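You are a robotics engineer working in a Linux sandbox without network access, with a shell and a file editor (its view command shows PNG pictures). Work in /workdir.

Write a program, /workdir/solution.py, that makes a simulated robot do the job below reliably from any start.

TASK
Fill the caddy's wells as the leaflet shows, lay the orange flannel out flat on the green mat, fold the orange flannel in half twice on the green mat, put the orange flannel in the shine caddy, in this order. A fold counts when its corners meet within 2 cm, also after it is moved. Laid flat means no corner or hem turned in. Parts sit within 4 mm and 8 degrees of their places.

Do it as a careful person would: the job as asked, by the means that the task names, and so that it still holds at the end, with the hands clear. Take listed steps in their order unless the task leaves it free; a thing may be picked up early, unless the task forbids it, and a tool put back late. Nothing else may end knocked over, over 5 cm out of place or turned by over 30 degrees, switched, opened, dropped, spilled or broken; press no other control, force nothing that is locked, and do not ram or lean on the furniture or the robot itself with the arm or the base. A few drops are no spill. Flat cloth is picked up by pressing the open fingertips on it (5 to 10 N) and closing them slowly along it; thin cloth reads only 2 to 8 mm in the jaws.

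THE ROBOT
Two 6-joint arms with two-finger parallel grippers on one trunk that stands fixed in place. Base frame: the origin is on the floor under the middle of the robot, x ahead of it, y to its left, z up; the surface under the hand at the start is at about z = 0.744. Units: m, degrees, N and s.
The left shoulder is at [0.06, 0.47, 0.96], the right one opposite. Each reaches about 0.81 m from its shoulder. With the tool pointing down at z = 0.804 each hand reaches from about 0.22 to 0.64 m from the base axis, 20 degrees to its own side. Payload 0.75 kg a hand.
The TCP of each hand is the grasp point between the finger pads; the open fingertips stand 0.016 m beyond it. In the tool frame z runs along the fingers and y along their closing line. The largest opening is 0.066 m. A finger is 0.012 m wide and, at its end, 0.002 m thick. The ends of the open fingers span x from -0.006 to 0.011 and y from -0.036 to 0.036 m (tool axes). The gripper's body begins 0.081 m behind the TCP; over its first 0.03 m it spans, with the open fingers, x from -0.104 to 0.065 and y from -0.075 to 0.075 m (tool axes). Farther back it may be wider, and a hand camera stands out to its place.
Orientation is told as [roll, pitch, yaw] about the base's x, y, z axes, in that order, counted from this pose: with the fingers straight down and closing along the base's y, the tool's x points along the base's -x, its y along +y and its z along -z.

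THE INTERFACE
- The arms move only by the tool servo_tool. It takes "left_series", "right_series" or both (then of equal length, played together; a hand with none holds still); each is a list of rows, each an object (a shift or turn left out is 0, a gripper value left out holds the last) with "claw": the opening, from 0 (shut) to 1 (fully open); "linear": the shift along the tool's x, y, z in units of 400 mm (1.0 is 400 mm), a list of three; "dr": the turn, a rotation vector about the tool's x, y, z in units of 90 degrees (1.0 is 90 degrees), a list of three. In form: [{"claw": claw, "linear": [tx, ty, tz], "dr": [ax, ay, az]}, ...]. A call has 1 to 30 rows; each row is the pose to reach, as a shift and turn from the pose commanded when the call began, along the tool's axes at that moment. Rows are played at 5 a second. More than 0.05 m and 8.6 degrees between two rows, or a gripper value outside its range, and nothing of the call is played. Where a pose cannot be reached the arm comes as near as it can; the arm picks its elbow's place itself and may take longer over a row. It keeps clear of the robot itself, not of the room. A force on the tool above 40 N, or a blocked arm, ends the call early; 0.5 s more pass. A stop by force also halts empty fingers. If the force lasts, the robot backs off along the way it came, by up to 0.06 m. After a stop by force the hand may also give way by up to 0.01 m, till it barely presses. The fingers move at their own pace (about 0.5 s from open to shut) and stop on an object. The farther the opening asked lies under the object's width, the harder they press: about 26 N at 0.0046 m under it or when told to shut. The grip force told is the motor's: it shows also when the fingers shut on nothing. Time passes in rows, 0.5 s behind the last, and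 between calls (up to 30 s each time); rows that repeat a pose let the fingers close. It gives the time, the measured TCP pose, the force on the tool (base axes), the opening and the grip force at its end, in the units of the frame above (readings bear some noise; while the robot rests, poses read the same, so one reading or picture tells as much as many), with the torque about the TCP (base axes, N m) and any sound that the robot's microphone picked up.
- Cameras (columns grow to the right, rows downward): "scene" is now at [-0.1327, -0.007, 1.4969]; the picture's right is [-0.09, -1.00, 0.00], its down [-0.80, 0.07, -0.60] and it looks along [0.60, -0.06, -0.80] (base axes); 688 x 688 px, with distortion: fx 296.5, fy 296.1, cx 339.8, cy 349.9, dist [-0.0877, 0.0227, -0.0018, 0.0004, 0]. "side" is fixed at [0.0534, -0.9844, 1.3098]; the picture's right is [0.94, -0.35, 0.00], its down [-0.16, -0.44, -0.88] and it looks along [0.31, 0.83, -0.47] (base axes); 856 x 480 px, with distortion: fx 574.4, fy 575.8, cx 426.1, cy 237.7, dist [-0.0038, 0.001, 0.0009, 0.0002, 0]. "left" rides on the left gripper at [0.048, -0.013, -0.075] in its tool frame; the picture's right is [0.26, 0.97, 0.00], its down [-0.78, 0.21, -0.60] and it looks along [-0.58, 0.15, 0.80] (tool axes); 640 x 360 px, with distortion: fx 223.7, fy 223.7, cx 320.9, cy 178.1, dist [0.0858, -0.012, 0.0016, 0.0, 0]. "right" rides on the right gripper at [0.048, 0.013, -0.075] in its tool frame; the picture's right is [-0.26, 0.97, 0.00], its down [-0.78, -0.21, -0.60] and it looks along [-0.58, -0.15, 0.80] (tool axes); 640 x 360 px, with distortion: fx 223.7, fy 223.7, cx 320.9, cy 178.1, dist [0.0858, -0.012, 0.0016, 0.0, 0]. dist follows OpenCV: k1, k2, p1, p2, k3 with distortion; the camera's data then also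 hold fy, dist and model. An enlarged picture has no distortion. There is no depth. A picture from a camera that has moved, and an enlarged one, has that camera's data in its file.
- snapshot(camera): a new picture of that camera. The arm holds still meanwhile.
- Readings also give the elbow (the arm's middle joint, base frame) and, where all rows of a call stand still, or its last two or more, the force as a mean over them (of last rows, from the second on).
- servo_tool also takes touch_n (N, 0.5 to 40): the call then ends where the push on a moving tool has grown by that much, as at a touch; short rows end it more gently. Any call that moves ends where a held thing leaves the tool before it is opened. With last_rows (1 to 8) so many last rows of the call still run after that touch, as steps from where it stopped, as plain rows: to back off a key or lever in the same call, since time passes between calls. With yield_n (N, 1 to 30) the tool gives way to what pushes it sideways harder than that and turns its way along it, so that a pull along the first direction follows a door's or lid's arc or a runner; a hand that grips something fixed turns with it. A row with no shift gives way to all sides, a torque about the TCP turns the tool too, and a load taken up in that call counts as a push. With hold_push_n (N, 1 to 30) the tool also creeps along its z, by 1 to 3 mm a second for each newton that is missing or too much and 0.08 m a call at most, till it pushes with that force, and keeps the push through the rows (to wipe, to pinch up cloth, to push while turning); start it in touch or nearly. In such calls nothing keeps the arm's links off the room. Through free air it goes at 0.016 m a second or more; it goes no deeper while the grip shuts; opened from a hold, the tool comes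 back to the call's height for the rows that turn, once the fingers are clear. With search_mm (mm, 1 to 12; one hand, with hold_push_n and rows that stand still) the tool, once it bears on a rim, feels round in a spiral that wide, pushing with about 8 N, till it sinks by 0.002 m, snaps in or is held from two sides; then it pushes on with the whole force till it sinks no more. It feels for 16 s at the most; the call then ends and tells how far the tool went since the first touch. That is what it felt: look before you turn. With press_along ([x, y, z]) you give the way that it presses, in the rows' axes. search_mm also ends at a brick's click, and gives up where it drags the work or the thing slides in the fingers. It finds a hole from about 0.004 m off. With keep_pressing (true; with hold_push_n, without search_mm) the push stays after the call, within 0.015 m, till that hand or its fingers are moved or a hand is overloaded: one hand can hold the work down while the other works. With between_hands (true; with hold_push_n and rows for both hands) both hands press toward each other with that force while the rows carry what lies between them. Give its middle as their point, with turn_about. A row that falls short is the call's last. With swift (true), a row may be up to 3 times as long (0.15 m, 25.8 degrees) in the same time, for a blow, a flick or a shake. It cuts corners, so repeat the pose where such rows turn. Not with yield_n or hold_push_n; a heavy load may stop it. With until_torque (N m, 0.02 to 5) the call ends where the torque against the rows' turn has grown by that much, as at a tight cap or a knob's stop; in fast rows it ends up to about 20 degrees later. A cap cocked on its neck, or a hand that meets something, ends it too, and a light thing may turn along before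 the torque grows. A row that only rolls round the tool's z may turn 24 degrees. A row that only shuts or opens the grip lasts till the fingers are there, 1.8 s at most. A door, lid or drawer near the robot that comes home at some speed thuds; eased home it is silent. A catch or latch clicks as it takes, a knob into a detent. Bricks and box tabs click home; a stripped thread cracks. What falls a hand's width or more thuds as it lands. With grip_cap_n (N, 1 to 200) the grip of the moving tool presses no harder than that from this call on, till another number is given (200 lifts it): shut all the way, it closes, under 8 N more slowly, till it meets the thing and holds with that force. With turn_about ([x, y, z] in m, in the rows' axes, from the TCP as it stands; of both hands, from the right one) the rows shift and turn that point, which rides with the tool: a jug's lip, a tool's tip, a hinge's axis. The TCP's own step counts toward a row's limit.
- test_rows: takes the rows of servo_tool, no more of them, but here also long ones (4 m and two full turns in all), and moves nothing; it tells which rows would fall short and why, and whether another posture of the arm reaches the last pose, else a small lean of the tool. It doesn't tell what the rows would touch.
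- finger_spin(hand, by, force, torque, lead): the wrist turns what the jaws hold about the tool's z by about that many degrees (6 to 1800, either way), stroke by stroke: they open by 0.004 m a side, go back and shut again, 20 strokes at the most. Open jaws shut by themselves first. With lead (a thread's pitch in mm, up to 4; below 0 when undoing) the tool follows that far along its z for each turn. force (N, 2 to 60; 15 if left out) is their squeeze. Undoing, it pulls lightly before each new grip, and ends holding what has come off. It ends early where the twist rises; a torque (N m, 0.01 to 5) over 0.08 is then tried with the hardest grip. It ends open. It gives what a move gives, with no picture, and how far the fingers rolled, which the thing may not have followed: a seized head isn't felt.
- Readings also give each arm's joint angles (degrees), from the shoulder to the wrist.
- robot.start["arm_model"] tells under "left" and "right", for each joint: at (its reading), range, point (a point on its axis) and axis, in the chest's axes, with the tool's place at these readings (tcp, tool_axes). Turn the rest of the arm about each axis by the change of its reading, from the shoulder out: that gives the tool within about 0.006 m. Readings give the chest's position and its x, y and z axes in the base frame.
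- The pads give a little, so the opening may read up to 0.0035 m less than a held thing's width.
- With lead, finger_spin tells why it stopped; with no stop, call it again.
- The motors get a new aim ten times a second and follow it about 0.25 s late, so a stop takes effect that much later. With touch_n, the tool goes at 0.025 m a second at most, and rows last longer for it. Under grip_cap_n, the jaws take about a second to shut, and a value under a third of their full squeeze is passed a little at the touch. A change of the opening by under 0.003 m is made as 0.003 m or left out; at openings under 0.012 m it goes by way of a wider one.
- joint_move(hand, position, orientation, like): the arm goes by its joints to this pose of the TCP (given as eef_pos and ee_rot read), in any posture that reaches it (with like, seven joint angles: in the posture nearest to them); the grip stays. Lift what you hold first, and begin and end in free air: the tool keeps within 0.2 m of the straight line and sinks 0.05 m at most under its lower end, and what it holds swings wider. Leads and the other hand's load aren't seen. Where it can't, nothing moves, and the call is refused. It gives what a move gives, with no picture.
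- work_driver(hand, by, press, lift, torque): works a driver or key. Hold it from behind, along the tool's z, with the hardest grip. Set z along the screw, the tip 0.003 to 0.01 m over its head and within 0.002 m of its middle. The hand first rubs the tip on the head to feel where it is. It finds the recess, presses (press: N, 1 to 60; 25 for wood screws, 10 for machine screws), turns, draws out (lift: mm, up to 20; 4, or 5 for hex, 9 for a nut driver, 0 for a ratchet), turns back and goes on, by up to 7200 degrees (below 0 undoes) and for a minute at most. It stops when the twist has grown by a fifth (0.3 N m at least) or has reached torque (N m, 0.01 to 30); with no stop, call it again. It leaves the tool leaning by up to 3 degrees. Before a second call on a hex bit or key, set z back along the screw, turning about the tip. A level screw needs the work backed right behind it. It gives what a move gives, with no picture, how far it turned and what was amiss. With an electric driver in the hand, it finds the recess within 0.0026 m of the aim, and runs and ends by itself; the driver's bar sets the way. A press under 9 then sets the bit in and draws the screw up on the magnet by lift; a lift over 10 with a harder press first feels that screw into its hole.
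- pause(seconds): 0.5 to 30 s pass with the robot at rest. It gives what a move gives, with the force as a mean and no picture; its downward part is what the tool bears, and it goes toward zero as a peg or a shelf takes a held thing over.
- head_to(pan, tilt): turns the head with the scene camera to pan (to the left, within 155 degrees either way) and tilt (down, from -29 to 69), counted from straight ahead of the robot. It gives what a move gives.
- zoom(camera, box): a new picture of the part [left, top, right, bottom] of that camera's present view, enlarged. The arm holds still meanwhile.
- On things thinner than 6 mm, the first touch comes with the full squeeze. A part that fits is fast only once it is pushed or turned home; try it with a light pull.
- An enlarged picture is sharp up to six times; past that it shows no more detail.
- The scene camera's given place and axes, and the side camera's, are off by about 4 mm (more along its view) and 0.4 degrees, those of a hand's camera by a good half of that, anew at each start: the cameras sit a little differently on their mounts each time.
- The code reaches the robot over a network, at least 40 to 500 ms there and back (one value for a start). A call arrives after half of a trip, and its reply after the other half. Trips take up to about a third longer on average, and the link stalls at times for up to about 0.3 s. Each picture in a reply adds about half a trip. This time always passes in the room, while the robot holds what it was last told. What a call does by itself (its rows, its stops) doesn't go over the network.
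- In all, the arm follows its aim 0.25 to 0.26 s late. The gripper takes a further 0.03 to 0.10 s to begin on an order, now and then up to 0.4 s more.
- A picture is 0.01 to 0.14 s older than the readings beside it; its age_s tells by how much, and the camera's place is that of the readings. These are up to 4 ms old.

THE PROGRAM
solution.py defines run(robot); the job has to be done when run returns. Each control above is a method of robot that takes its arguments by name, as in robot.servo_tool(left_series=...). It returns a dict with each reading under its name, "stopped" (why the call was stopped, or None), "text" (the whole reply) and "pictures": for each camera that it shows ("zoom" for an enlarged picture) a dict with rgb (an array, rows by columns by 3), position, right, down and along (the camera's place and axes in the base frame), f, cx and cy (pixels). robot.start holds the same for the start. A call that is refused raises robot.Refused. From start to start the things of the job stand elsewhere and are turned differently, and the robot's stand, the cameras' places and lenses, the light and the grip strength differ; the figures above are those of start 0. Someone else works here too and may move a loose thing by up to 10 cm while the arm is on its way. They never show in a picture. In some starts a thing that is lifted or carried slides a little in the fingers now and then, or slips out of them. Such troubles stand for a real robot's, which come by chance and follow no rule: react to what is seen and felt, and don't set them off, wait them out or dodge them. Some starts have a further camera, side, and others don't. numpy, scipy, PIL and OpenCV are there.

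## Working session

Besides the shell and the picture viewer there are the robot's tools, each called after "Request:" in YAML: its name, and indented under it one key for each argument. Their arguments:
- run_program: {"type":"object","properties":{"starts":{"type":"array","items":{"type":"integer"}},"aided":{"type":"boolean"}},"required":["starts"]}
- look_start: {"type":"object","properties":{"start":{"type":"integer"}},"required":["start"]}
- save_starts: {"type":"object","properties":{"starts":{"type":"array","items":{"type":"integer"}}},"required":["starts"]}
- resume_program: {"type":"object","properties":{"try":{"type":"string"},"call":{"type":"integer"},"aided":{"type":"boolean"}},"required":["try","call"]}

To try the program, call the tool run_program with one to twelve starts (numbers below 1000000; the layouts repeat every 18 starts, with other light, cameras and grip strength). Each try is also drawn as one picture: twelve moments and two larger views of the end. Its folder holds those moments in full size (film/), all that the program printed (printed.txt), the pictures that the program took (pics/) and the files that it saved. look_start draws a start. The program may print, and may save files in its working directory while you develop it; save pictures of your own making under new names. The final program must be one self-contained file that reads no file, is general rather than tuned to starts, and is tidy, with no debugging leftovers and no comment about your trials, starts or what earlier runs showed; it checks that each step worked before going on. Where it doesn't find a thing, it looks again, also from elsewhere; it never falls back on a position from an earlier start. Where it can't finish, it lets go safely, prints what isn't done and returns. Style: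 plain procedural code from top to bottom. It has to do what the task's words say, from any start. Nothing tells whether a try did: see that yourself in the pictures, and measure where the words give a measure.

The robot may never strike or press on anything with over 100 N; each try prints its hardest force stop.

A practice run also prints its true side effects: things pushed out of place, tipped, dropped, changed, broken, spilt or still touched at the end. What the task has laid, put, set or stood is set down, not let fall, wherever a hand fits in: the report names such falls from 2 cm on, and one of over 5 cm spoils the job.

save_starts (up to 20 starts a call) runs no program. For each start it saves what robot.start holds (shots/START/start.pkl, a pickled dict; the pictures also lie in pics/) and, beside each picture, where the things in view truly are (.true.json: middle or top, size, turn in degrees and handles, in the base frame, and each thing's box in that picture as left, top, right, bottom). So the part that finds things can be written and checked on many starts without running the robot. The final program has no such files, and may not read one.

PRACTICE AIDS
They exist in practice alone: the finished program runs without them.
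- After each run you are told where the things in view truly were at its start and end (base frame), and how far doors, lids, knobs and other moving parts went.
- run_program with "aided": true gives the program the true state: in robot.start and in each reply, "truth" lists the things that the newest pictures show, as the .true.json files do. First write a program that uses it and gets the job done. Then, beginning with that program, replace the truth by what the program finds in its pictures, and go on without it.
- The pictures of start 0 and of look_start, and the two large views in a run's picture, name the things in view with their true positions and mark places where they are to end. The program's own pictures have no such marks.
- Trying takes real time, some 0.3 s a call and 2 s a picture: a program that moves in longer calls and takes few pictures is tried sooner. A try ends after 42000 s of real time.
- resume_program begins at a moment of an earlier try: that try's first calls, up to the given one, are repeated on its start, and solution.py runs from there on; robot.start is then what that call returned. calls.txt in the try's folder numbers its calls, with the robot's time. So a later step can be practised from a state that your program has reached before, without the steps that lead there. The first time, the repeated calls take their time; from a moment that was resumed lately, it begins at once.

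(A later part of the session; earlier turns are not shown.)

```bash
cd /workdir && for s in $(seq 60 71); do echo "== $s"; grep -E "STRIPES|CLOSE|CHECK|LEFT|NOT|FAILED|MISFIT" runs/125_start$s/log.txt | cut -c1-110 | tr '\n' ';' | sed 's/  */ /g'; echo; done; sed -n 1,60p t113.py 2>/dev/null || sed -n 1,60p dev/t113.py
```

```text
== 60
50 t79 CLOSE left wax tin 0.91 [0.4014 0.4246 0.74 ] [0. 0. 1.] [0.394, 0.424, 0.753];52 t81 CLOSE left wax tin 0.84 [0.4017 0.4249 0.74 ] [0. 0. 1.] [0.394, 0.424, 0.753];72 t118 CLOSE right wax tin 0.91 [ 0.3209 -0.0115 0.744 ] [0. 0. 1.] [0.313, -0.012, 0.757];74 t120 CLOSE right wax tin 0.87 [ 0.3211 -0.011 0.744 ] [0. 0. 1.] [0.313, -0.012, 0.757];108 t166 CLOSE left dauber 0.70 [0.281 0.4165 0.74 ] [0. 0. 1.] [0.274, 0.415, 0.779];110 t168 CLOSE left dauber 0.68 [0.2815 0.4159 0.74 ] [0. 0. 1.] [0.274, 0.415, 0.779];130 t205 CLOSE right dauber 0.73 [ 0.3242 -0.0114 0.744 ] [0. 0. 1.] [0.315, -0.013, 0.783];132 t206 CLOSE right dauber 0.72 [ 0.3246 -0.0115 0.744 ] [0. 0. 1.] [0.315, -0.013, 0.783];167 t256 CLOSE left cream jar 0.79 [0.309 0.2212 0.74 ] [0. 0. 1.] [0.301, 0.221, 0.764];169 t257 CLOSE left cream jar 0.82 [0.3091 0.2211 0.74 ] [0. 0. 1.] [0.301, 0.221, 0.764];188 t290 CLOSE right cream jar 0.77 [ 0.3219 -0.0177 0.744 ] [0. 0. 1.] [0.315, -0.018, 0.768];190 t291 CLOSE right cream jar 0.75 [ 0.3227 -0.0171 0.744 ] [0. 0. 1.] [0.315, -0.018, 0.768];219 t334 CLOSE left edge dye bottle 0.81 [0.3214 0.4925 0.74 ] [0. 0. 1.] [0.315, 0.492, 0.777];221 t336 CLOSE left edge dye bottle 0.80 [0.3212 0.4926 0.74 ] [0. 0. 1.] [0.315, 0.492, 0.777];241 t373 CLOSE right edge dye bottle 0.70 [ 0.3232 -0.0168 0.744 ] [0. 0. 1.] [0.316, -0.017, 0.781];243 t374 CLOSE right edge dye bottle 0.74 [ 0.3232 -0.0168 0.744 ] [0. 0. 1.] [0.316,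 -0.017, 0.781];437 t716 STRIPES 3 [-3. 2.] gap 2;440 t722 CLOSE 2.1;442 t729 CHECK right True 2.1 True;442 t729 STRIPES 0 [4. 3.] gap 1;445 t734 CLOSE 47.6;447 t740 CHECK left True 47.6 False;484 t802 LEFT 0;488 t809 MISFIT short -17.0 aside -12.0;492 t817 MISFIT short -15.0 aside -12.0;495 t825 MISFIT short -20.0 aside -12.0;499 t834 MISFIT short -20.0 aside 12.0;556 t944 NOT is_packet;572 t972 NOT is_packet;588 t1000 NOT is_packet;588 t1000 FAILED the flannel did not lie as it should after crimp_packet;
== 61
50 t83 CLOSE left wax tin 0.91 [0.326 0.3307 0.74 ] [0. 0. 1.] [0.327, 0.327, 0.753];52 t85 CLOSE left wax tin 0.86 [0.326 0.3312 0.74 ] [0. 0. 1.] [0.327, 0.327, 0.753];72 t122 CLOSE right wax tin 0.93 [ 0.3191 -0.0141 0.744 ] [0. 0. 1.] [0.319, -0.019, 0.757];74 t124 CLOSE right wax tin 0.89 [ 0.3194 -0.0142 0.744 ] [0. 0. 1.] [0.319, -0.019, 0.757];104 t169 CLOSE left dauber 0.70 [0.3058 0.1612 0.74 ] [0. 0. 1.] [0.307, 0.157, 0.779];106 t170 CLOSE left dauber 0.71 [0.3059 0.1612 0.74 ] [0. 0. 1.] [0.307, 0.157, 0.779];125 t205 CLOSE right dauber 0.75 [ 0.3205 -0.013 0.744 ] [0. 0. 1.] [0.32, -0.018, 0.783];127 t207 CLOSE right dauber 0.74 [ 0.3204 -0.0131 0.744 ] [0. 0. 1.] [0.32, -0.018, 0.783];164 t263 CLOSE left cream jar 0.83 [0.4007 0.1293 0.74 ] [0. 0. 1.] [0.402, 0.125, 0.764];166 t265 CLOSE left cream jar 0.89 [0.4007 0.1296 0.74 ] [0. 0. 1.] [0.402, 0.125, 0.764];186 t300 CLOSE right cream jar 0.18 [ 0.3136 -0.023 0.744 ] [0. 0. 1.] [0.321, -0.07, 0.768];197 t317 CLOSE right cream jar 0.79 [ 0.321 -0.0673 0.744 ] [0. 0. 1.] [0.321, -0.07, 0.768];199 t319 CLOSE right cream jar 0.82 [ 0.3214 -0.0662 0.744 ] [0. 0. 1.] [0.321, -0.07, 0.768];230 t367 CLOSE left edge dye bottle 0.71 [0.3041 0.0705 0.74 ] [0. 0. 1.] [0.305, 0.067, 0.777];232 t368 CLOSE left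 edge dye bottle 0.75 [0.304 0.0704 0.74 ] [0. 0. 1.] [0.305, 0.067, 0.777];252 t402 CLOSE right edge dye bottle 0.72 [ 0.3197 -0.0175 0.744 ] [0. 0. 1.] [0.321, -0.02, 0.781];254 t403 CLOSE right edge dye bottle 0.73 [ 0.3191 -0.0182 0.744 ] [0. 0. 1.] [0.321, -0.02, 0.781];454 t786 STRIPES 3 [-1. 7.] gap 2;457 t792 CLOSE 3.5;459 t798 CHECK right True 3.5 True;459 t798 STRIPES 0 [5. 3.] gap 3;462 t804 CLOSE 1.6;464 t811 CHECK left True 1.6 True;500 t875 LEFT 134;503 t880 MISFIT short 4.0 aside 0.0;557 t986 STRIPES 1 [8. 1.] gap 1;560 t993 CLOSE 21.5;562 t996 CLOSE 21.3;564 t1004 CHECK right True 21.5 False;587 t1044 STRIPES 1 [7. 0.] gap 3;590 t1050 CLOSE 18.2;592 t1052 CLOSE 16.8;594 t1058 CHECK right True 18.2 False;
== 62
50 t84 CLOSE left wax tin 0.88 [0.3166 0.4681 0.74 ] [0. 0. 1.] [0.316, 0.468, 0.753];52 t86 CLOSE left wax tin 0.84 [0.3169 0.468 0.74 ] [0. 0. 1.] [0.316, 0.468, 0.753];72 t126 CLOSE right wax tin 0.94 [ 0.3196 -0.0155 0.744 ] [0. 0. 1.] [0.321, -0.016, 0.757];74 t128 CLOSE right wax tin 0.91 [ 0.3191 -0.0152 0.744 ] [0. 0. 1.] [0.321, -0.016, 0.757];109 t179 CLOSE left dauber 0.69 [0.3083 0.185 0.74 ] [0. 0. 1.] [0.309, 0.185, 0.779];111 t180 CLOSE left dauber 0.70 [0.3084 0.1846 0.74 ] [0. 0. 1.] [0.309, 0.185, 0.779];130 t214 CLOSE right dauber 0.79 [ 0.3249 -0.0174 0.744 ] [0. 0. 1.] [0.326, -0.018, 0.783];132 t216 CLOSE right dauber 0.77 [ 0.3245 -0.0175 0.744 ] [0. 0. 1.] [0.326, -0.018, 0.783];165 t274 CLOSE left cream jar 0.83 [0.3925 0.1947 0.74 ] [0. 0. 1.] [0.394, 0.194, 0.764];167 t276 CLOSE left cream jar 0.86 [0.3926 0.194 0.74 ] [0. 0. 1.] [0.394, 0.194, 0.764];187 t311 CLOSE right cream jar 0.84 [ 0.321 -0.0205 0.744 ] [0. 0. 1.] [0.323, -0.02, 0.768];189 t313 CLOSE right cream jar 0.84 [ 0.3208 -0.0193 0.744 ] [0. 0. 1.] [0.323, -0.02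, 0.768];228 t373 CLOSE left edge dye bottle 0.63 [0.4054 0.2713 0.74 ] [0. 0. 1.] [0.406, 0.272, 0.777];230 t375 CLOSE left edge dye bottle 0.64 [0.4051 0.2716 0.74 ] [0. 0. 1.] [0.406, 0.272, 0.777];250 t411 CLOSE right edge dye bottle 0.79 [ 0.3241 -0.0208 0.744 ] [0. 0. 1.] [0.326, -0.021, 0.781];252 t412 CLOSE right edge dye bottle 0.79 [ 0.3243 -0.021 0.744 ] [0. 0. 1.] [0.326, -0.021, 0.781];414 t717 STRIPES 3 [-2. 1.] gap 3;417 t723 CLOSE 1.7;419 t730 CHECK right True 1.7 True;419 t730 STRIPES 0 [1. 5.] gap 5;422 t735 CLOSE 12.9;424 t741 CHECK left True 12.9 True;461 t806 LEFT 0;465 t814 MISFIT short 1.0 aside 7.2;469 t823 MISFIT short 1.0 aside 2.4;524 t930 STRIPES 1 [4. 2.] gap 1;527 t937 CLOSE 5.6;529 t939 CLOSE 4.9;531 t947 CHECK right True 5.6 True;553 t986 STRIPES 1 [6. 7.] gap 2;556 t992 CLOSE 9.4;558 t994 CLOSE 10.7;560 t1001 CHECK right True 10.7 True;
== 63
49 t70 CLOSE left wax tin 0.87 [0.3487 0.3992 0.74 ] [0. 0. 1.] [0.348, 0.399, 0.753];51 t72 CLOSE left wax tin 0.82 [0.3488 0.3998 0.74 ] [0. 0. 1.] [0.348, 0.399, 0.753];71 t107 CLOSE right wax tin 0.94 [ 0.3214 -0.0142 0.744 ] [0. 0. 1.] [0.321, -0.014, 0.757];73 t109 CLOSE right wax tin 0.90 [ 0.3212 -0.0143 0.744 ] [0. 0. 1.] [0.321, -0.014, 0.757];104 t147 CLOSE left dauber 0.65 [0.3011 0.3003 0.74 ] [0. 0. 1.] [0.3, 0.301, 0.779];106 t148 CLOSE left dauber 0.69 [0.301 0.3003 0.74 ] [0. 0. 1.] [0.3, 0.301, 0.779];126 t180 CLOSE right dauber 0.68 [ 0.3232 -0.0165 0.744 ] [0. 0. 1.] [0.323, -0.017, 0.783];128 t181 CLOSE right dauber 0.72 [ 0.323 -0.0169 0.744 ] [0. 0. 1.] [0.323, -0.017, 0.783];165 t225 CLOSE left cream jar 0.87 [0.4058 0.4311 0.74 ] [0. 0. 1.] [0.406, 0.431, 0.764];167 t227 CLOSE left cream jar 0.87 [0.4059 0.431 0.74 ] [0. 0. 1.] [0.406, 0.431, 0.764];186 t261 CLOSE right cream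 jar 0.81 [ 0.3197 -0.0135 0.744 ] [0. 0. 1.] [0.32, -0.014, 0.768];188 t262 CLOSE right cream jar 0.87 [ 0.3196 -0.0139 0.744 ] [0. 0. 1.] [0.32, -0.014, 0.768];228 t312 CLOSE left edge dye bottle 0.66 [0.4241 0.3152 0.74 ] [0. 0. 1.] [0.424, 0.316, 0.777];230 t313 CLOSE left edge dye bottle 0.65 [0.4242 0.3153 0.74 ] [0. 0. 1.] [0.424, 0.316, 0.777];249 t344 CLOSE right edge dye bottle 0.81 [ 0.3233 -0.0171 0.744 ] [0. 0. 1.] [0.323, -0.016, 0.781];251 t345 CLOSE right edge dye bottle 0.82 [ 0.3228 -0.0177 0.744 ] [0. 0. 1.] [0.323, -0.016, 0.781];455 t676 STRIPES 3 [-3. 7.] gap 1;458 t681 CLOSE 1.6;460 t687 CHECK right True 1.6 True;460 t687 STRIPES 0 [ 4. 12.] gap 16;463 t692 CLOSE 1.9;465 t697 CHECK left True 1.9 True;502 t757 LEFT 0;505 t762 MISFIT short -5.0 aside 12.0;509 t769 MISFIT short 3.0 aside -8.8;513 t777 MISFIT short 5.0 aside 7.2;517 t784 MISFIT short 7.0 aside 2.0;579 t891 NOT is_packet;594 t916 NOT is_packet;610 t943 NOT is_packet;610 t943 FAILED the flannel did not lie as it should after crimp_packet;
== 64
50 t88 CLOSE left wax tin 0.91 [0.3619 0.264 0.74 ] [0. 0. 1.] [0.362, 0.267, 0.753];52 t90 CLOSE left wax tin 0.88 [0.3617 0.2644 0.74 ] [0. 0. 1.] [0.362, 0.267, 0.753];71 t127 CLOSE right wax tin 0.94 [ 0.3554 -0.0121 0.744 ] [0. 0. 1.] [0.355, -0.01, 0.757];73 t129 CLOSE right wax tin 0.91 [ 0.3555 -0.0112 0.744 ] [0. 0. 1.] [0.355, -0.01, 0.757];104 t176 CLOSE left dauber 0.60 [0.5004 0.3182 0.74 ] [0. 0. 1.] [0.502, 0.32, 0.779];106 t178 CLOSE left dauber 0.69 [0.5014 0.318 0.74 ] [0. 0. 1.] [0.502, 0.32, 0.779];124 t215 CLOSE right dauber 0.74 [ 0.3564 -0.0122 0.744 ] [0. 0. 1.] [0.356, -0.01, 0.783];126 t217 CLOSE right dauber 0.73 [ 0.3563 -0.0122 0.744 ] [0. 0. 1.] [0.356, -0.01, 0.783];159 t270 CLOSE left cream jar 0.81 [0.3807 0.1129 0.74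 ] [0. 0. 1.] [0.381, 0.115, 0.764];161 t272 CLOSE left cream jar 0.84 [0.3809 0.1128 0.74 ] [0. 0. 1.] [0.381, 0.115, 0.764];181 t307 CLOSE right cream jar 0.85 [ 0.3564 -0.0168 0.744 ] [0. 0. 1.] [0.357, -0.014, 0.768];183 t309 CLOSE right cream jar 0.85 [ 0.3568 -0.0161 0.744 ] [0. 0. 1.] [0.357, -0.014, 0.768];213 t359 CLOSE left edge dye bottle 0.76 [0.4745 0.0899 0.74 ] [0. 0. 1.] [0.475, 0.092, 0.777];215 t361 CLOSE left edge dye bottle 0.75 [0.4747 0.0897 0.74 ] [0. 0. 1.] [0.475, 0.092, 0.777];235 t397 CLOSE right edge dye bottle 0.83 [ 0.358 -0.0156 0.744 ] [0. 0. 1.] [0.358, -0.013, 0.781];237 t399 CLOSE right edge dye bottle 0.85 [ 0.3581 -0.0152 0.744 ] [0. 0. 1.] [0.358, -0.013, 0.781];586 t1116 STRIPES 3 [0. 5.] gap 5;589 t1123 CLOSE 10.8;591 t1129 CHECK right True 10.8 True;591 t1129 STRIPES 0 [-11. 8.] gap 1;594 t1134 CLOSE 23.0;596 t1141 CHECK left True 23.0 False;630 t1207 LEFT 0;634 t1214 MISFIT short -7.0 aside -7.6;638 t1223 MISFIT short -2.0 aside 3.6;691 t1333 STRIPES 1 [2. 1.] gap 2;694 t1340 CLOSE 12.7;696 t1342 CLOSE 12.1;698 t1350 CHECK right True 12.7 True;721 t1396 STRIPES 1 [-1. 1.] gap 2;724 t1402 CLOSE 16.3;726 t1404 CLOSE 8.7;728 t1411 CHECK right True 16.3 True;
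== 65
50 t70 CLOSE left wax tin 0.91 [0.3011 0.3226 0.74 ] [0. 0. 1.] [0.306, 0.321, 0.753];52 t72 CLOSE left wax tin 0.85 [0.3013 0.3227 0.74 ] [0. 0. 1.] [0.306, 0.321, 0.753];72 t105 CLOSE right wax tin 0.93 [ 0.3211 -0.0114 0.744 ] [0. 0. 1.] [0.328, -0.014, 0.757];74 t106 CLOSE right wax tin 0.90 [ 0.3208 -0.0114 0.744 ] [0. 0. 1.] [0.328, -0.014, 0.757];131 t179 CLOSE right wax tin 0.93 [ 0.3194 -0.0166 0.744 ] [0. 0. 1.] [0.326, -0.019, 0.757];133 t181 CLOSE right wax tin 0.90 [ 0.3189 -0.0171 0.744 ] [0. 0. 1.] [0.326, -0.019, 0.757];164 t221 CLOSE left dauber 0.78 [0.2651 0.2114 0.74 ] [0. 0. 1.] [0.272, 0.21, 0.779];166 t222 CLOSE left dauber 0.77 [0.2652 0.2114 0.74 ] [0. 0. 1.] [0.272, 0.21, 0.779];186 t252 CLOSE right dauber 0.70 [ 0.324 -0.0137 0.744 ] [0. 0. 1.] [0.33, -0.017, 0.783];188 t253 CLOSE right dauber 0.69 [ 0.3237 -0.0136 0.744 ] [0. 0. 1.] [0.33, -0.017, 0.783];217 t289 CLOSE left cream jar 0.88 [0.4091 0.2867 0.74 ] [0. 0. 1.] [0.415, 0.285, 0.764];219 t291 CLOSE left cream jar 0.88 [0.4096 0.287 0.74 ] [0. 0. 1.] [0.415, 0.285, 0.764];239 t322 CLOSE right cream jar 0.80 [ 0.3198 -0.0126 0.744 ] [0. 0. 1.] [0.327, -0.015, 0.768];241 t324 CLOSE right cream jar 0.81 [ 0.3196 -0.0122 0.744 ] [0. 0. 1.] [0.327, -0.015, 0.768];280 t372 CLOSE left edge dye bottle 0.62 [0.3197 0.2357 0.74 ] [0. 0. 1.] [0.326, 0.234, 0.777];282 t373 CLOSE left edge dye bottle 0.67 [0.3198 0.2362 0.74 ] [0. 0. 1.] [0.326, 0.234, 0.777];302 t403 CLOSE right edge dye bottle 0.73 [ 0.3239 -0.0145 0.744 ] [0. 0. 1.] [0.331, -0.017, 0.781];304 t404 CLOSE right edge dye bottle 0.75 [ 0.3239 -0.0146 0.744 ] [0. 0. 1.] [0.331, -0.017, 0.781];463 t659 STRIPES 3 [-2. 4.] gap 6;466 t664 CLOSE 1.9;468 t669 CHECK right True 1.9 True;468 t669 STRIPES 0 [6. 7.] gap 2;471 t674 CLOSE 10.5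;473 t679 CHECK left True 10.5 True;510 t735 LEFT 50;514 t740 MISFIT short 6.0 aside 6.0;518 t746 MISFIT short -1.0 aside 3.6;572 t839 STRIPES 1 [6. 2.] gap 0;575 t845 CLOSE 11.0;577 t847 CLOSE 10.0;579 t854 CHECK right True 11.0 True;601 t888 STRIPES 1 [5. 6.] gap 4;604 t893 CLOSE 10.7;606 t894 CLOSE 8.1;608 t902 CHECK right True 10.7 True;
== 66
50 t71 CLOSE left wax tin 0.91 [0.2374 0.2182 0.74 ] [0. 0. 1.] [0.24, 0.217, 0.753];52 t73 CLOSE left wax tin 0.92 [0.2371 0.2184 0.74 ] [0. 0. 1.] [0.24, 0.217, 0.753];72 t106 CLOSE right wax tin 0.93 [ 0.3235 -0.0114 0.744 ] [0. 0. 1.] [0.324, -0.015, 0.757];74 t107 CLOSE right wax tin 0.89 [ 0.3226 -0.0116 0.744 ] [0. 0. 1.] [0.324, -0.015, 0.757];107 t146 CLOSE left dauber 0.62 [0.2604 0.4253 0.74 ] [0. 0. 1.] [0.265, 0.424, 0.779];109 t147 CLOSE left dauber 0.68 [0.2611 0.4257 0.74 ] [0. 0. 1.] [0.265, 0.424, 0.779];129 t182 CLOSE right dauber 0.76 [ 0.3239 -0.0118 0.744 ] [0. 0. 1.] [0.325, -0.015, 0.783];131 t183 CLOSE right dauber 0.71 [ 0.3235 -0.0117 0.744 ] [0. 0. 1.] [0.325, -0.015, 0.783];162 t222 CLOSE left cream jar 0.88 [0.312 0.2702 0.74 ] [0. 0. 1.] [0.317, 0.267, 0.764];164 t223 CLOSE left cream jar 0.90 [0.3138 0.2691 0.74 ] [0. 0. 1.] [0.317, 0.267, 0.764];182 t254 CLOSE right cream jar 0.77 [ 0.3194 -0.008 0.744 ] [0. 0. 1.] [0.321, -0.01, 0.768];184 t255 CLOSE right cream jar 0.79 [ 0.3186 -0.0072 0.744 ] [0. 0. 1.] [0.321, -0.01, 0.768];217 t298 CLOSE left edge dye bottle 0.73 [0.3302 0.1761 0.74 ] [0. 0. 1.] [0.333, 0.174, 0.777];219 t299 CLOSE left edge dye bottle 0.75 [0.3303 0.1761 0.74 ] [0. 0. 1.] [0.333, 0.174, 0.777];238 t328 CLOSE right edge dye bottle 0.75 [ 0.3211 -0.017 0.744 ] [0. 0. 1.] [0.323, -0.02, 0.781];240 t329 CLOSE right edge dye bottle 0.75 [ 0.3207 -0.0167 0.744 ] [0. 0. 1.] [0.323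, -0.02, 0.781];471 t703 STRIPES 3 [ -3. -11.] gap 1;474 t708 CLOSE 19.7;476 t713 CHECK right True 19.7 False;476 t713 STRIPES 0 [-12. 8.] gap 0;479 t718 CLOSE 24.4;481 t724 CHECK left True 24.4 False;518 t780 LEFT 0;522 t786 MISFIT short 8.0 aside 12.0;526 t792 MISFIT short 1.5 aside 12.0;530 t798 MISFIT short -1.0 aside 8.0;533 t804 MISFIT short 0.0 aside 5.2;587 t907 STRIPES 1 [2. 9.] gap 1;590 t913 CLOSE 1.7;592 t915 CLOSE 17.9;594 t922 CHECK right True 17.9 True;617 t955 NOT is_stowed;617 t955 FAILED the flannel did not lie as it should after stow;
== 67
50 t78 CLOSE left wax tin 0.92 [0.3926 0.1781 0.74 ] [0. 0. 1.] [0.392, 0.175, 0.753];52 t80 CLOSE left wax tin 0.87 [0.3925 0.1777 0.74 ] [0. 0. 1.] [0.392, 0.175, 0.753];72 t114 CLOSE right wax tin 0.94 [ 0.3215 -0.0147 0.744 ] [0. 0. 1.] [0.319, -0.019, 0.757];74 t116 CLOSE right wax tin 0.92 [ 0.3211 -0.0144 0.744 ] [0. 0. 1.] [0.319, -0.019, 0.757];105 t158 CLOSE left dauber 0.77 [0.2959 0.2239 0.74 ] [0. 0. 1.] [0.297, 0.221, 0.779];107 t159 CLOSE left dauber 0.77 [0.2964 0.2234 0.74 ] [0. 0. 1.] [0.297, 0.221, 0.779];126 t193 CLOSE right dauber 0.74 [ 0.3229 -0.0147 0.744 ] [0. 0. 1.] [0.321, -0.019, 0.783];128 t195 CLOSE right dauber 0.74 [ 0.3224 -0.0144 0.744 ] [0. 0. 1.] [0.321, -0.019, 0.783];167 t248 CLOSE left cream jar 0.85 [0.404 0.3909 0.74 ] [0. 0. 1.] [0.405, 0.387, 0.764];169 t249 CLOSE left cream jar 0.84 [0.404 0.3909 0.74 ] [0. 0. 1.] [0.405, 0.387, 0.764];189 t286 CLOSE right cream jar 0.81 [ 0.3209 -0.0123 0.744 ] [0. 0. 1.] [0.319, -0.016, 0.768];191 t288 CLOSE right cream jar 0.83 [ 0.3207 -0.0117 0.744 ] [0. 0. 1.] [0.319, -0.016, 0.768];221 t350 CLOSE left edge dye bottle 0.74 [0.3054 0.1546 0.74 ] [0. 0. 1.] [0.305, 0.151, 0.777];223 t351 CLOSE left edge dye bottle 0.72 [0.3056 0.1548 0.74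 ] [0. 0. 1.] [0.305, 0.151, 0.777];242 t382 CLOSE right edge dye bottle 0.83 [ 0.3252 -0.0144 0.744 ] [0. 0. 1.] [0.323, -0.019, 0.781];244 t384 CLOSE right edge dye bottle 0.85 [ 0.3252 -0.0141 0.744 ] [0. 0. 1.] [0.323, -0.019, 0.781];527 t896 STRIPES 3 [-1. 6.] gap 1;530 t902 CLOSE 4.3;532 t908 CHECK right True 4.3 True;532 t908 STRIPES 0 [8. 3.] gap 1;535 t913 CLOSE 2.5;537 t920 CHECK left True 2.5 True;574 t982 LEFT 2831;583 t999 NOT is_quartered;583 t999 FAILED the flannel did not lie as it should after second_fold;
== 68
51 t84 CLOSE left wax tin 0.90 [0.2425 0.5514 0.74 ] [0. 0. 1.] [0.238, 0.553, 0.753];53 t86 CLOSE left wax tin 0.88 [0.2427 0.5513 0.74 ] [0. 0. 1.] [0.238, 0.553, 0.753];73 t126 CLOSE right wax tin 0.94 [ 0.3194 -0.013 0.744 ] [0. 0. 1.] [0.318, -0.014, 0.757];75 t128 CLOSE right wax tin 0.92 [ 0.3198 -0.0123 0.744 ] [0. 0. 1.] [0.318, -0.014, 0.757];115 t189 CLOSE right wax tin 0.93 [ 0.319 -0.0209 0.744 ] [0. 0. 1.] [0.317, -0.022, 0.757];117 t191 CLOSE right wax tin 0.91 [ 0.3189 -0.0205 0.744 ] [0. 0. 1.] [0.317, -0.022, 0.757];153 t247 CLOSE right wax tin 0.94 [ 0.3208 -0.0195 0.744 ] [0. 0. 1.] [0.319, -0.02, 0.757];155 t249 CLOSE right wax tin 0.91 [ 0.321 -0.0193 0.744 ] [0. 0. 1.] [0.319, -0.02, 0.757];213 t334 CLOSE right wax tin 0.94 [ 0.3209 -0.0182 0.744 ] [0. 0. 1.] [0.319, -0.019, 0.757];215 t336 CLOSE right wax tin 0.92 [ 0.3214 -0.0176 0.744 ] [0. 0. 1.] [0.319, -0.019, 0.757];255 t396 CLOSE right wax tin 0.94 [ 0.321 -0.0181 0.744 ] [0. 0. 1.] [0.319, -0.019, 0.757];257 t398 CLOSE right wax tin 0.04 [ 0.3167 -0.0203 0.744 ] [0. 0. 1.] [0.298, 0.031, 0.757];268 t417 CLOSE right wax tin 0.94 [0.2995 0.0313 0.744 ] [0. 0. 1.] [0.298, 0.031, 0.757];270 t419 CLOSE right wax tin 0.92 [0.2996 0.0316 0.744 ] [0. 0. 1.] [0.298, 0.031,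 0.757];303 t466 CLOSE left dauber 0.78 [0.2282 0.3153 0.74 ] [0. 0. 1.] [0.225, 0.315, 0.779];305 t468 CLOSE left dauber 0.76 [0.2283 0.3156 0.74 ] [0. 0. 1.] [0.225, 0.315, 0.779];325 t505 CLOSE right dauber 0.73 [ 0.3248 -0.0141 0.744 ] [0. 0. 1.] [0.323, -0.015, 0.783];327 t507 CLOSE right dauber 0.81 [ 0.3246 -0.0139 0.744 ] [0. 0. 1.] [0.323, -0.015, 0.783];359 t556 CLOSE left cream jar 0.86 [0.3286 0.5237 0.74 ] [0. 0. 1.] [0.325, 0.525, 0.764];361 t558 CLOSE left cream jar 0.86 [0.3291 0.5234 0.74 ] [0. 0. 1.] [0.325, 0.525, 0.764];381 t598 CLOSE right cream jar 0.83 [ 0.3227 -0.0134 0.744 ] [0. 0. 1.] [0.322, -0.014, 0.768];383 t600 CLOSE right cream jar 0.78 [ 0.3237 -0.0126 0.744 ] [0. 0. 1.] [0.322, -0.014, 0.768];414 t647 CLOSE left edge dye bottle 0.70 [0.2874 0.3869 0.74 ] [0. 0. 1.] [0.285, 0.387, 0.777];416 t648 CLOSE left edge dye bottle 0.74 [0.2869 0.3867 0.74 ] [0. 0. 1.] [0.285, 0.387, 0.777];436 t685 CLOSE right edge dye bottle 0.58 [ 0.3077 -0.0073 0.744 ] [0. 0. 1.] [0.321, -0.02, 0.76];438 t687 CLOSE right edge dye bottle 0.42 [ 0.3042 -0.0065 0.744 ] [0. 0. 1.] [0.321, -0.02, 0.76];453 t706 CLOSE right edge dye bottle 0.46 [ 0.5526 -0.0702 0.74 ] [0. 0. 1.] [0.321, -0.02, 0.76];476 t737 CLOSE right edge dye bottle 0.81 [ 0.3194 -0.0207 0.744 ] [ 0.4695 -0.8829 0. ] [0.321, -0.02, 0;478 t739 CLOSE right edge dye bottle 0.83 [ 0.3192 -0.0199 0.744 ] [ 0.4695 -0.8829 0. ] [0.321, -0.02, 0;503 t782 CLOSE right edge dye bottle 0.69 [ 0.3253 -0.0181 0.744 ] [0. 0. 1.] [0.324, -0.019, 0.781];505 t784 CLOSE right edge dye bottle 0.67 [ 0.3254 -0.0183 0.744 ] [0. 0. 1.] [0.324, -0.019, 0.781];830 t1390 STRIPES 3 [-3. -2.] gap 1;833 t1396 CLOSE 1.4;835 t1402 CHECK right True 1.4 True;835 t1402 STRIPES 0 [-2. 4.] gap 3;838 t1408 CLOSE 5.5;840 t1414 CHECK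 left True 5.5 True;876 t1476 LEFT 0;880 t1483 MISFIT short 3.0 aside 6.4;884 t1491 MISFIT short 3.0 aside 2.8;939 t1597 STRIPES 1 [7. 2.] gap 3;942 t1604 CLOSE 10.3;944 t1607 CLOSE 10.8;947 t1617 CHECK right True 10.8 True;969 t1656 STRIPES 1 [15. 6.] gap 4;972 t1662 CLOSE 16.1;974 t1664 CLOSE 15.0;976 t1672 CHECK right True 16.1 True;
== 69
50 t92 CLOSE left wax tin 0.91 [0.3018 0.4524 0.74 ] [0. 0. 1.] [0.305, 0.451, 0.753];52 t94 CLOSE left wax tin 0.88 [0.3021 0.4524 0.74 ] [0. 0. 1.] [0.305, 0.451, 0.753];72 t136 CLOSE right wax tin 0.90 [ 0.322 -0.013 0.744] [0. 0. 1.] [0.323, -0.015, 0.757];74 t138 CLOSE right wax tin 0.88 [ 0.3218 -0.0127 0.744 ] [0. 0. 1.] [0.323, -0.015, 0.757];117 t206 CLOSE left dauber 0.74 [0.2721 0.3099 0.74 ] [0. 0. 1.] [0.274, 0.308, 0.779];119 t208 CLOSE left dauber 0.71 [0.2726 0.3096 0.74 ] [0. 0. 1.] [0.274, 0.308, 0.779];139 t248 CLOSE right dauber 0.71 [ 0.3191 -0.0097 0.744 ] [0. 0. 1.] [0.32, -0.013, 0.783];141 t250 CLOSE right dauber 0.66 [ 0.3187 -0.0102 0.744 ] [0. 0. 1.] [0.32, -0.013, 0.783];174 t303 CLOSE left cream jar 0.85 [0.335 0.2957 0.74 ] [0. 0. 1.] [0.338, 0.293, 0.764];176 t305 CLOSE left cream jar 0.87 [0.3349 0.2956 0.74 ] [0. 0. 1.] [0.338, 0.293, 0.764];196 t343 CLOSE right cream jar 0.79 [ 0.3258 -0.016 0.744 ] [0. 0. 1.] [0.328, -0.018, 0.768];198 t346 CLOSE right cream jar 0.85 [ 0.3261 -0.0161 0.744 ] [0. 0. 1.] [0.328, -0.018, 0.768];238 t409 CLOSE left edge dye bottle 0.68 [0.3907 0.423 0.74 ] [0. 0. 1.] [0.393, 0.421, 0.777];240 t411 CLOSE left edge dye bottle 0.71 [0.3904 0.4231 0.74 ] [0. 0. 1.] [0.393, 0.421, 0.777];260 t451 CLOSE right edge dye bottle 0.79 [ 0.3234 -0.0195 0.744 ] [0. 0. 1.] [0.325, -0.022, 0.781];262 t452 CLOSE right edge dye bottle 0.78 [ 0.323 -0.0197 0.744 ] [0. 0. 1.] [0.325, -0.022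, 0.781];437 t811 STRIPES 3 [-3. -1.] gap 2;440 t818 CLOSE 1.4;442 t824 CHECK right True 1.4 True;442 t824 STRIPES 0 [4. 5.] gap 3;445 t830 CLOSE 7.2;447 t836 CHECK left True 7.2 True;484 t905 LEFT 0;488 t913 MISFIT short -16.0 aside 11.2;492 t923 MISFIT short -8.0 aside 6.0;495 t931 MISFIT short 0.0 aside 4.4;549 t1045 STRIPES 1 [6. 5.] gap 2;552 t1052 CLOSE 16.9;554 t1055 CLOSE 13.8;556 t1063 CHECK right True 16.9 True;578 t1105 STRIPES 1 [7. 5.] gap 6;581 t1111 CLOSE 22.0;583 t1114 CLOSE 16.8;585 t1122 CHECK right True 22.0 False;
== 70
49 t67 CLOSE left wax tin 0.89 [0.3246 0.4305 0.74 ] [0. 0. 1.] [0.326, 0.432, 0.753];51 t69 CLOSE left wax tin 0.83 [0.3242 0.4302 0.74 ] [0. 0. 1.] [0.326, 0.432, 0.753];71 t102 CLOSE right wax tin 0.93 [ 0.354 -0.0127 0.744 ] [0. 0. 1.] [0.357, -0.011, 0.757];73 t104 CLOSE right wax tin 0.91 [ 0.3541 -0.0129 0.744 ] [0. 0. 1.] [0.357, -0.011, 0.757];118 t155 CLOSE left dauber 0.65 [0.4613 0.4621 0.74 ] [0. 0. 1.] [0.463, 0.463, 0.779];120 t156 CLOSE left dauber 0.70 [0.4608 0.4623 0.74 ] [0. 0. 1.] [0.463, 0.463, 0.779];140 t189 CLOSE right dauber 0.77 [ 0.3543 -0.0144 0.744 ] [0. 0. 1.] [0.357, -0.013, 0.783];142 t190 CLOSE right dauber 0.77 [ 0.3542 -0.0142 0.744 ] [0. 0. 1.] [0.357, -0.013, 0.783];183 t239 CLOSE left cream jar 0.85 [0.4475 0.291 0.74 ] [0. 0. 1.] [0.451, 0.294, 0.764];185 t241 CLOSE left cream jar 0.85 [0.4479 0.2911 0.74 ] [0. 0. 1.] [0.451, 0.294, 0.764];204 t270 CLOSE right cream jar 0.82 [ 0.3545 -0.0165 0.744 ] [0. 0. 1.] [0.358, -0.014, 0.768];206 t272 CLOSE right cream jar 0.82 [ 0.3546 -0.0164 0.744 ] [0. 0. 1.] [0.358, -0.014, 0.768];239 t310 CLOSE left edge dye bottle 0.63 [0.3384 0.3247 0.74 ] [0. 0. 1.] [0.341, 0.328, 0.777];241 t310 CLOSE left edge dye bottle 0.63 [0.338 0.3248 0.74 ] [0. 0. 1.] [0.341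, 0.328, 0.777];259 t340 CLOSE right edge dye bottle 0.80 [ 0.3518 -0.016 0.744 ] [0. 0. 1.] [0.356, -0.013, 0.781];261 t341 CLOSE right edge dye bottle 0.82 [ 0.3522 -0.0163 0.744 ] [0. 0. 1.] [0.356, -0.013, 0.781];438 t622 STRIPES 3 [-3. 1.] gap 3;441 t628 CLOSE 1.7;443 t633 CHECK right True 1.7 True;443 t633 STRIPES 0 [1. 6.] gap 2;446 t638 CLOSE 7.7;448 t643 CHECK left True 7.7 True;485 t698 LEFT 0;489 t705 MISFIT short -2.0 aside 2.0;542 t796 STRIPES 1 [8. 4.] gap 2;545 t802 CLOSE 6.2;547 t804 CLOSE 6.3;549 t812 CHECK right True 6.3 True;572 t846 STRIPES 1 [6. 7.] gap 8;575 t851 CLOSE 6.4;577 t853 CLOSE 8.3;579 t859 CHECK right True 8.3 True;
== 71
50 t70 CLOSE left wax tin 0.92 [0.4442 0.3451 0.74 ] [0. 0. 1.] [0.442, 0.344, 0.753];52 t71 CLOSE left wax tin 0.87 [0.4445 0.3454 0.74 ] [0. 0. 1.] [0.442, 0.344, 0.753];71 t104 CLOSE right wax tin 0.94 [ 0.3571 -0.0132 0.744 ] [0. 0. 1.] [0.355, -0.014, 0.757];73 t106 CLOSE right wax tin 0.91 [ 0.3575 -0.0131 0.744 ] [0. 0. 1.] [0.355, -0.014, 0.757];109 t150 CLOSE left dauber 0.76 [0.4748 0.1555 0.74 ] [0. 0. 1.] [0.472, 0.154, 0.779];111 t150 CLOSE left dauber 0.79 [0.4754 0.1553 0.74 ] [0. 0. 1.] [0.472, 0.154, 0.779];131 t181 CLOSE right dauber 0.75 [ 0.3593 -0.0154 0.744 ] [0. 0. 1.] [0.356, -0.017, 0.783];133 t182 CLOSE right dauber 0.78 [ 0.359 -0.0155 0.744 ] [0. 0. 1.] [0.356, -0.017, 0.783];166 t224 CLOSE left cream jar 0.79 [0.36 0.1987 0.74 ] [0. 0. 1.] [0.358, 0.198, 0.764];168 t226 CLOSE left cream jar 0.84 [0.3598 0.1984 0.74 ] [0. 0. 1.] [0.358, 0.198, 0.764];187 t256 CLOSE right cream jar 0.82 [ 0.3598 -0.0159 0.744 ] [0. 0. 1.] [0.358, -0.016, 0.768];189 t257 CLOSE right cream jar 0.84 [ 0.3603 -0.0153 0.744 ] [0. 0. 1.] [0.358, -0.016, 0.768];238 t319 CLOSE left edge dye bottle 0.76 [0.3583 0.2641 0.74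 ] [0. 0. 1.] [0.357, 0.264, 0.777];240 t320 CLOSE left edge dye bottle 0.79 [0.3582 0.2644 0.74 ] [0. 0. 1.] [0.357, 0.264, 0.777];260 t350 CLOSE right edge dye bottle 0.83 [ 0.3614 -0.0153 0.744 ] [0. 0. 1.] [0.36, -0.015, 0.781];262 t351 CLOSE right edge dye bottle 0.83 [ 0.3618 -0.0153 0.744 ] [0. 0. 1.] [0.36, -0.015, 0.781];616 t964 STRIPES 3 [-2. 2.] gap 2;619 t969 CLOSE 10.9;621 t974 CHECK right True 10.9 True;621 t974 STRIPES 0 [8. 5.] gap 11;624 t979 CLOSE 1.9;626 t985 CHECK left True 1.9 True;663 t1044 LEFT 0;667 t1050 MISFIT short -3.0 aside -0.4;721 t1143 STRIPES 1 [ 8. -1.] gap 4;724 t1149 CLOSE 15.1;726 t1151 CLOSE 13.6;728 t1158 CHECK right True 15.1 True;751 t1203 STRIPES 1 [9. 0.] gap 8;754 t1207 CLOSE 23.3;756 t1209 CLOSE 16.8;758 t1215 CHECK right True 23.3 False;
# per attempt: corners by layer in the packet's frame (n2 toward the fold-2 hem, n1 toward the open side), relative to L1. t113.py tags runs...
exec(open('dev/load.py').read())
def log(*a): pass
def light(run):
    calls,views,st=pickle.load(open(run+'/log.pkl','rb'))
    fs=[f for f in sorted(glob.glob(run+'/pics/*.png'),key=lambda f:int(os.path.basename(f).split('_')[0])) if not os.path.basename(f).startswith('000')]
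    fs=fs[len(fs)-len(views):]
    return calls,[dict({k:x for k,x in v.items() if isinstance(k,str) and k!='colours'},call=n,file=f) for (n,v),f in zip(views,fs)],st
def rgb(v): return dict(v,rgb=np.array(Image.open(v['file']).convert('RGB')))
def remap(v):
    T=v['truth']['orange flannel']; m=np.array(T['centre']); m[2]=CLOTH_Z
    return describe(map_flannel(rgb(v),m-.2,m+.2))
def attempts(views):
    """lists of (order of own corners L1..L4, views)"""
    out=[]; last=None
    for v in views:
        t=v.get('tag','')
        if t.startswith('look round'): last=v
        elif t:
            if last is not None and ('taut' in t or 'first_fold' in t):
                c0=np.array(last['truth']['orange flannel']['own_corners'])
                far=np.argsort(-c0[:,0]); A=far[:2][np.argsort(c0[far[:2],1])]; B=far[2:][np.argsort(c0[far[2:],1])]
                out.append(([A[0],B[0],B[1],A[1]],[last])); last=None
            if out and last is None: out[-1][1].append(v)
    return out
def corners(v,st,o): return np.array(v['truth']['orange flannel']['own_corners'])[o]+np.r_[st['mat'][:2]-v['truth']['green mat']['top'][:2],0]
def mx(c,n=3): return 1000*max(np.linalg.norm((a-b)[:n]) for a in c for b in c)
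if sys.argv[0].endswith('t113.py'):
  tags=sys.argv[1].split(',')
  for run in sys.argv[2:]:
    calls,views,st=light(run); state.update(st)
    for n,(o,vs) in enumerate(attempts(views)):
      for v in vs:
        if not any(v['tag'][5:].startswith(t) for t in tags): continue
        f=remap(v); c=corners(v,st,o)
        k=np.linalg.norm(f['box']-c.mean(0),axis=1).argmin(); b=f['box']
        n2=level(b[k]-b[(k+1)%4]); n1=np.cross(UP,n2); R=np.array([n2,n1,UP]).T
        rel=lambda p:'(%3.0f %3.0f %2.0f)'%tuple(1000*(p-c[0])@R)
        print('%3d.%d %-8s'%(num(run),n,v['tag'][5:13]),'z%.0f'%(1000*c[0,2]-744),*[rel(p) for p in c[1:]],'max %2.0f xy %2.0f'%(mx(c),mx(c,2)),'top',rel(top_corner(f,k,.007))[1:8],'box',rel(b[k])[1:8],'gap %.0f'%(1000*f['gaps'][k]))
```

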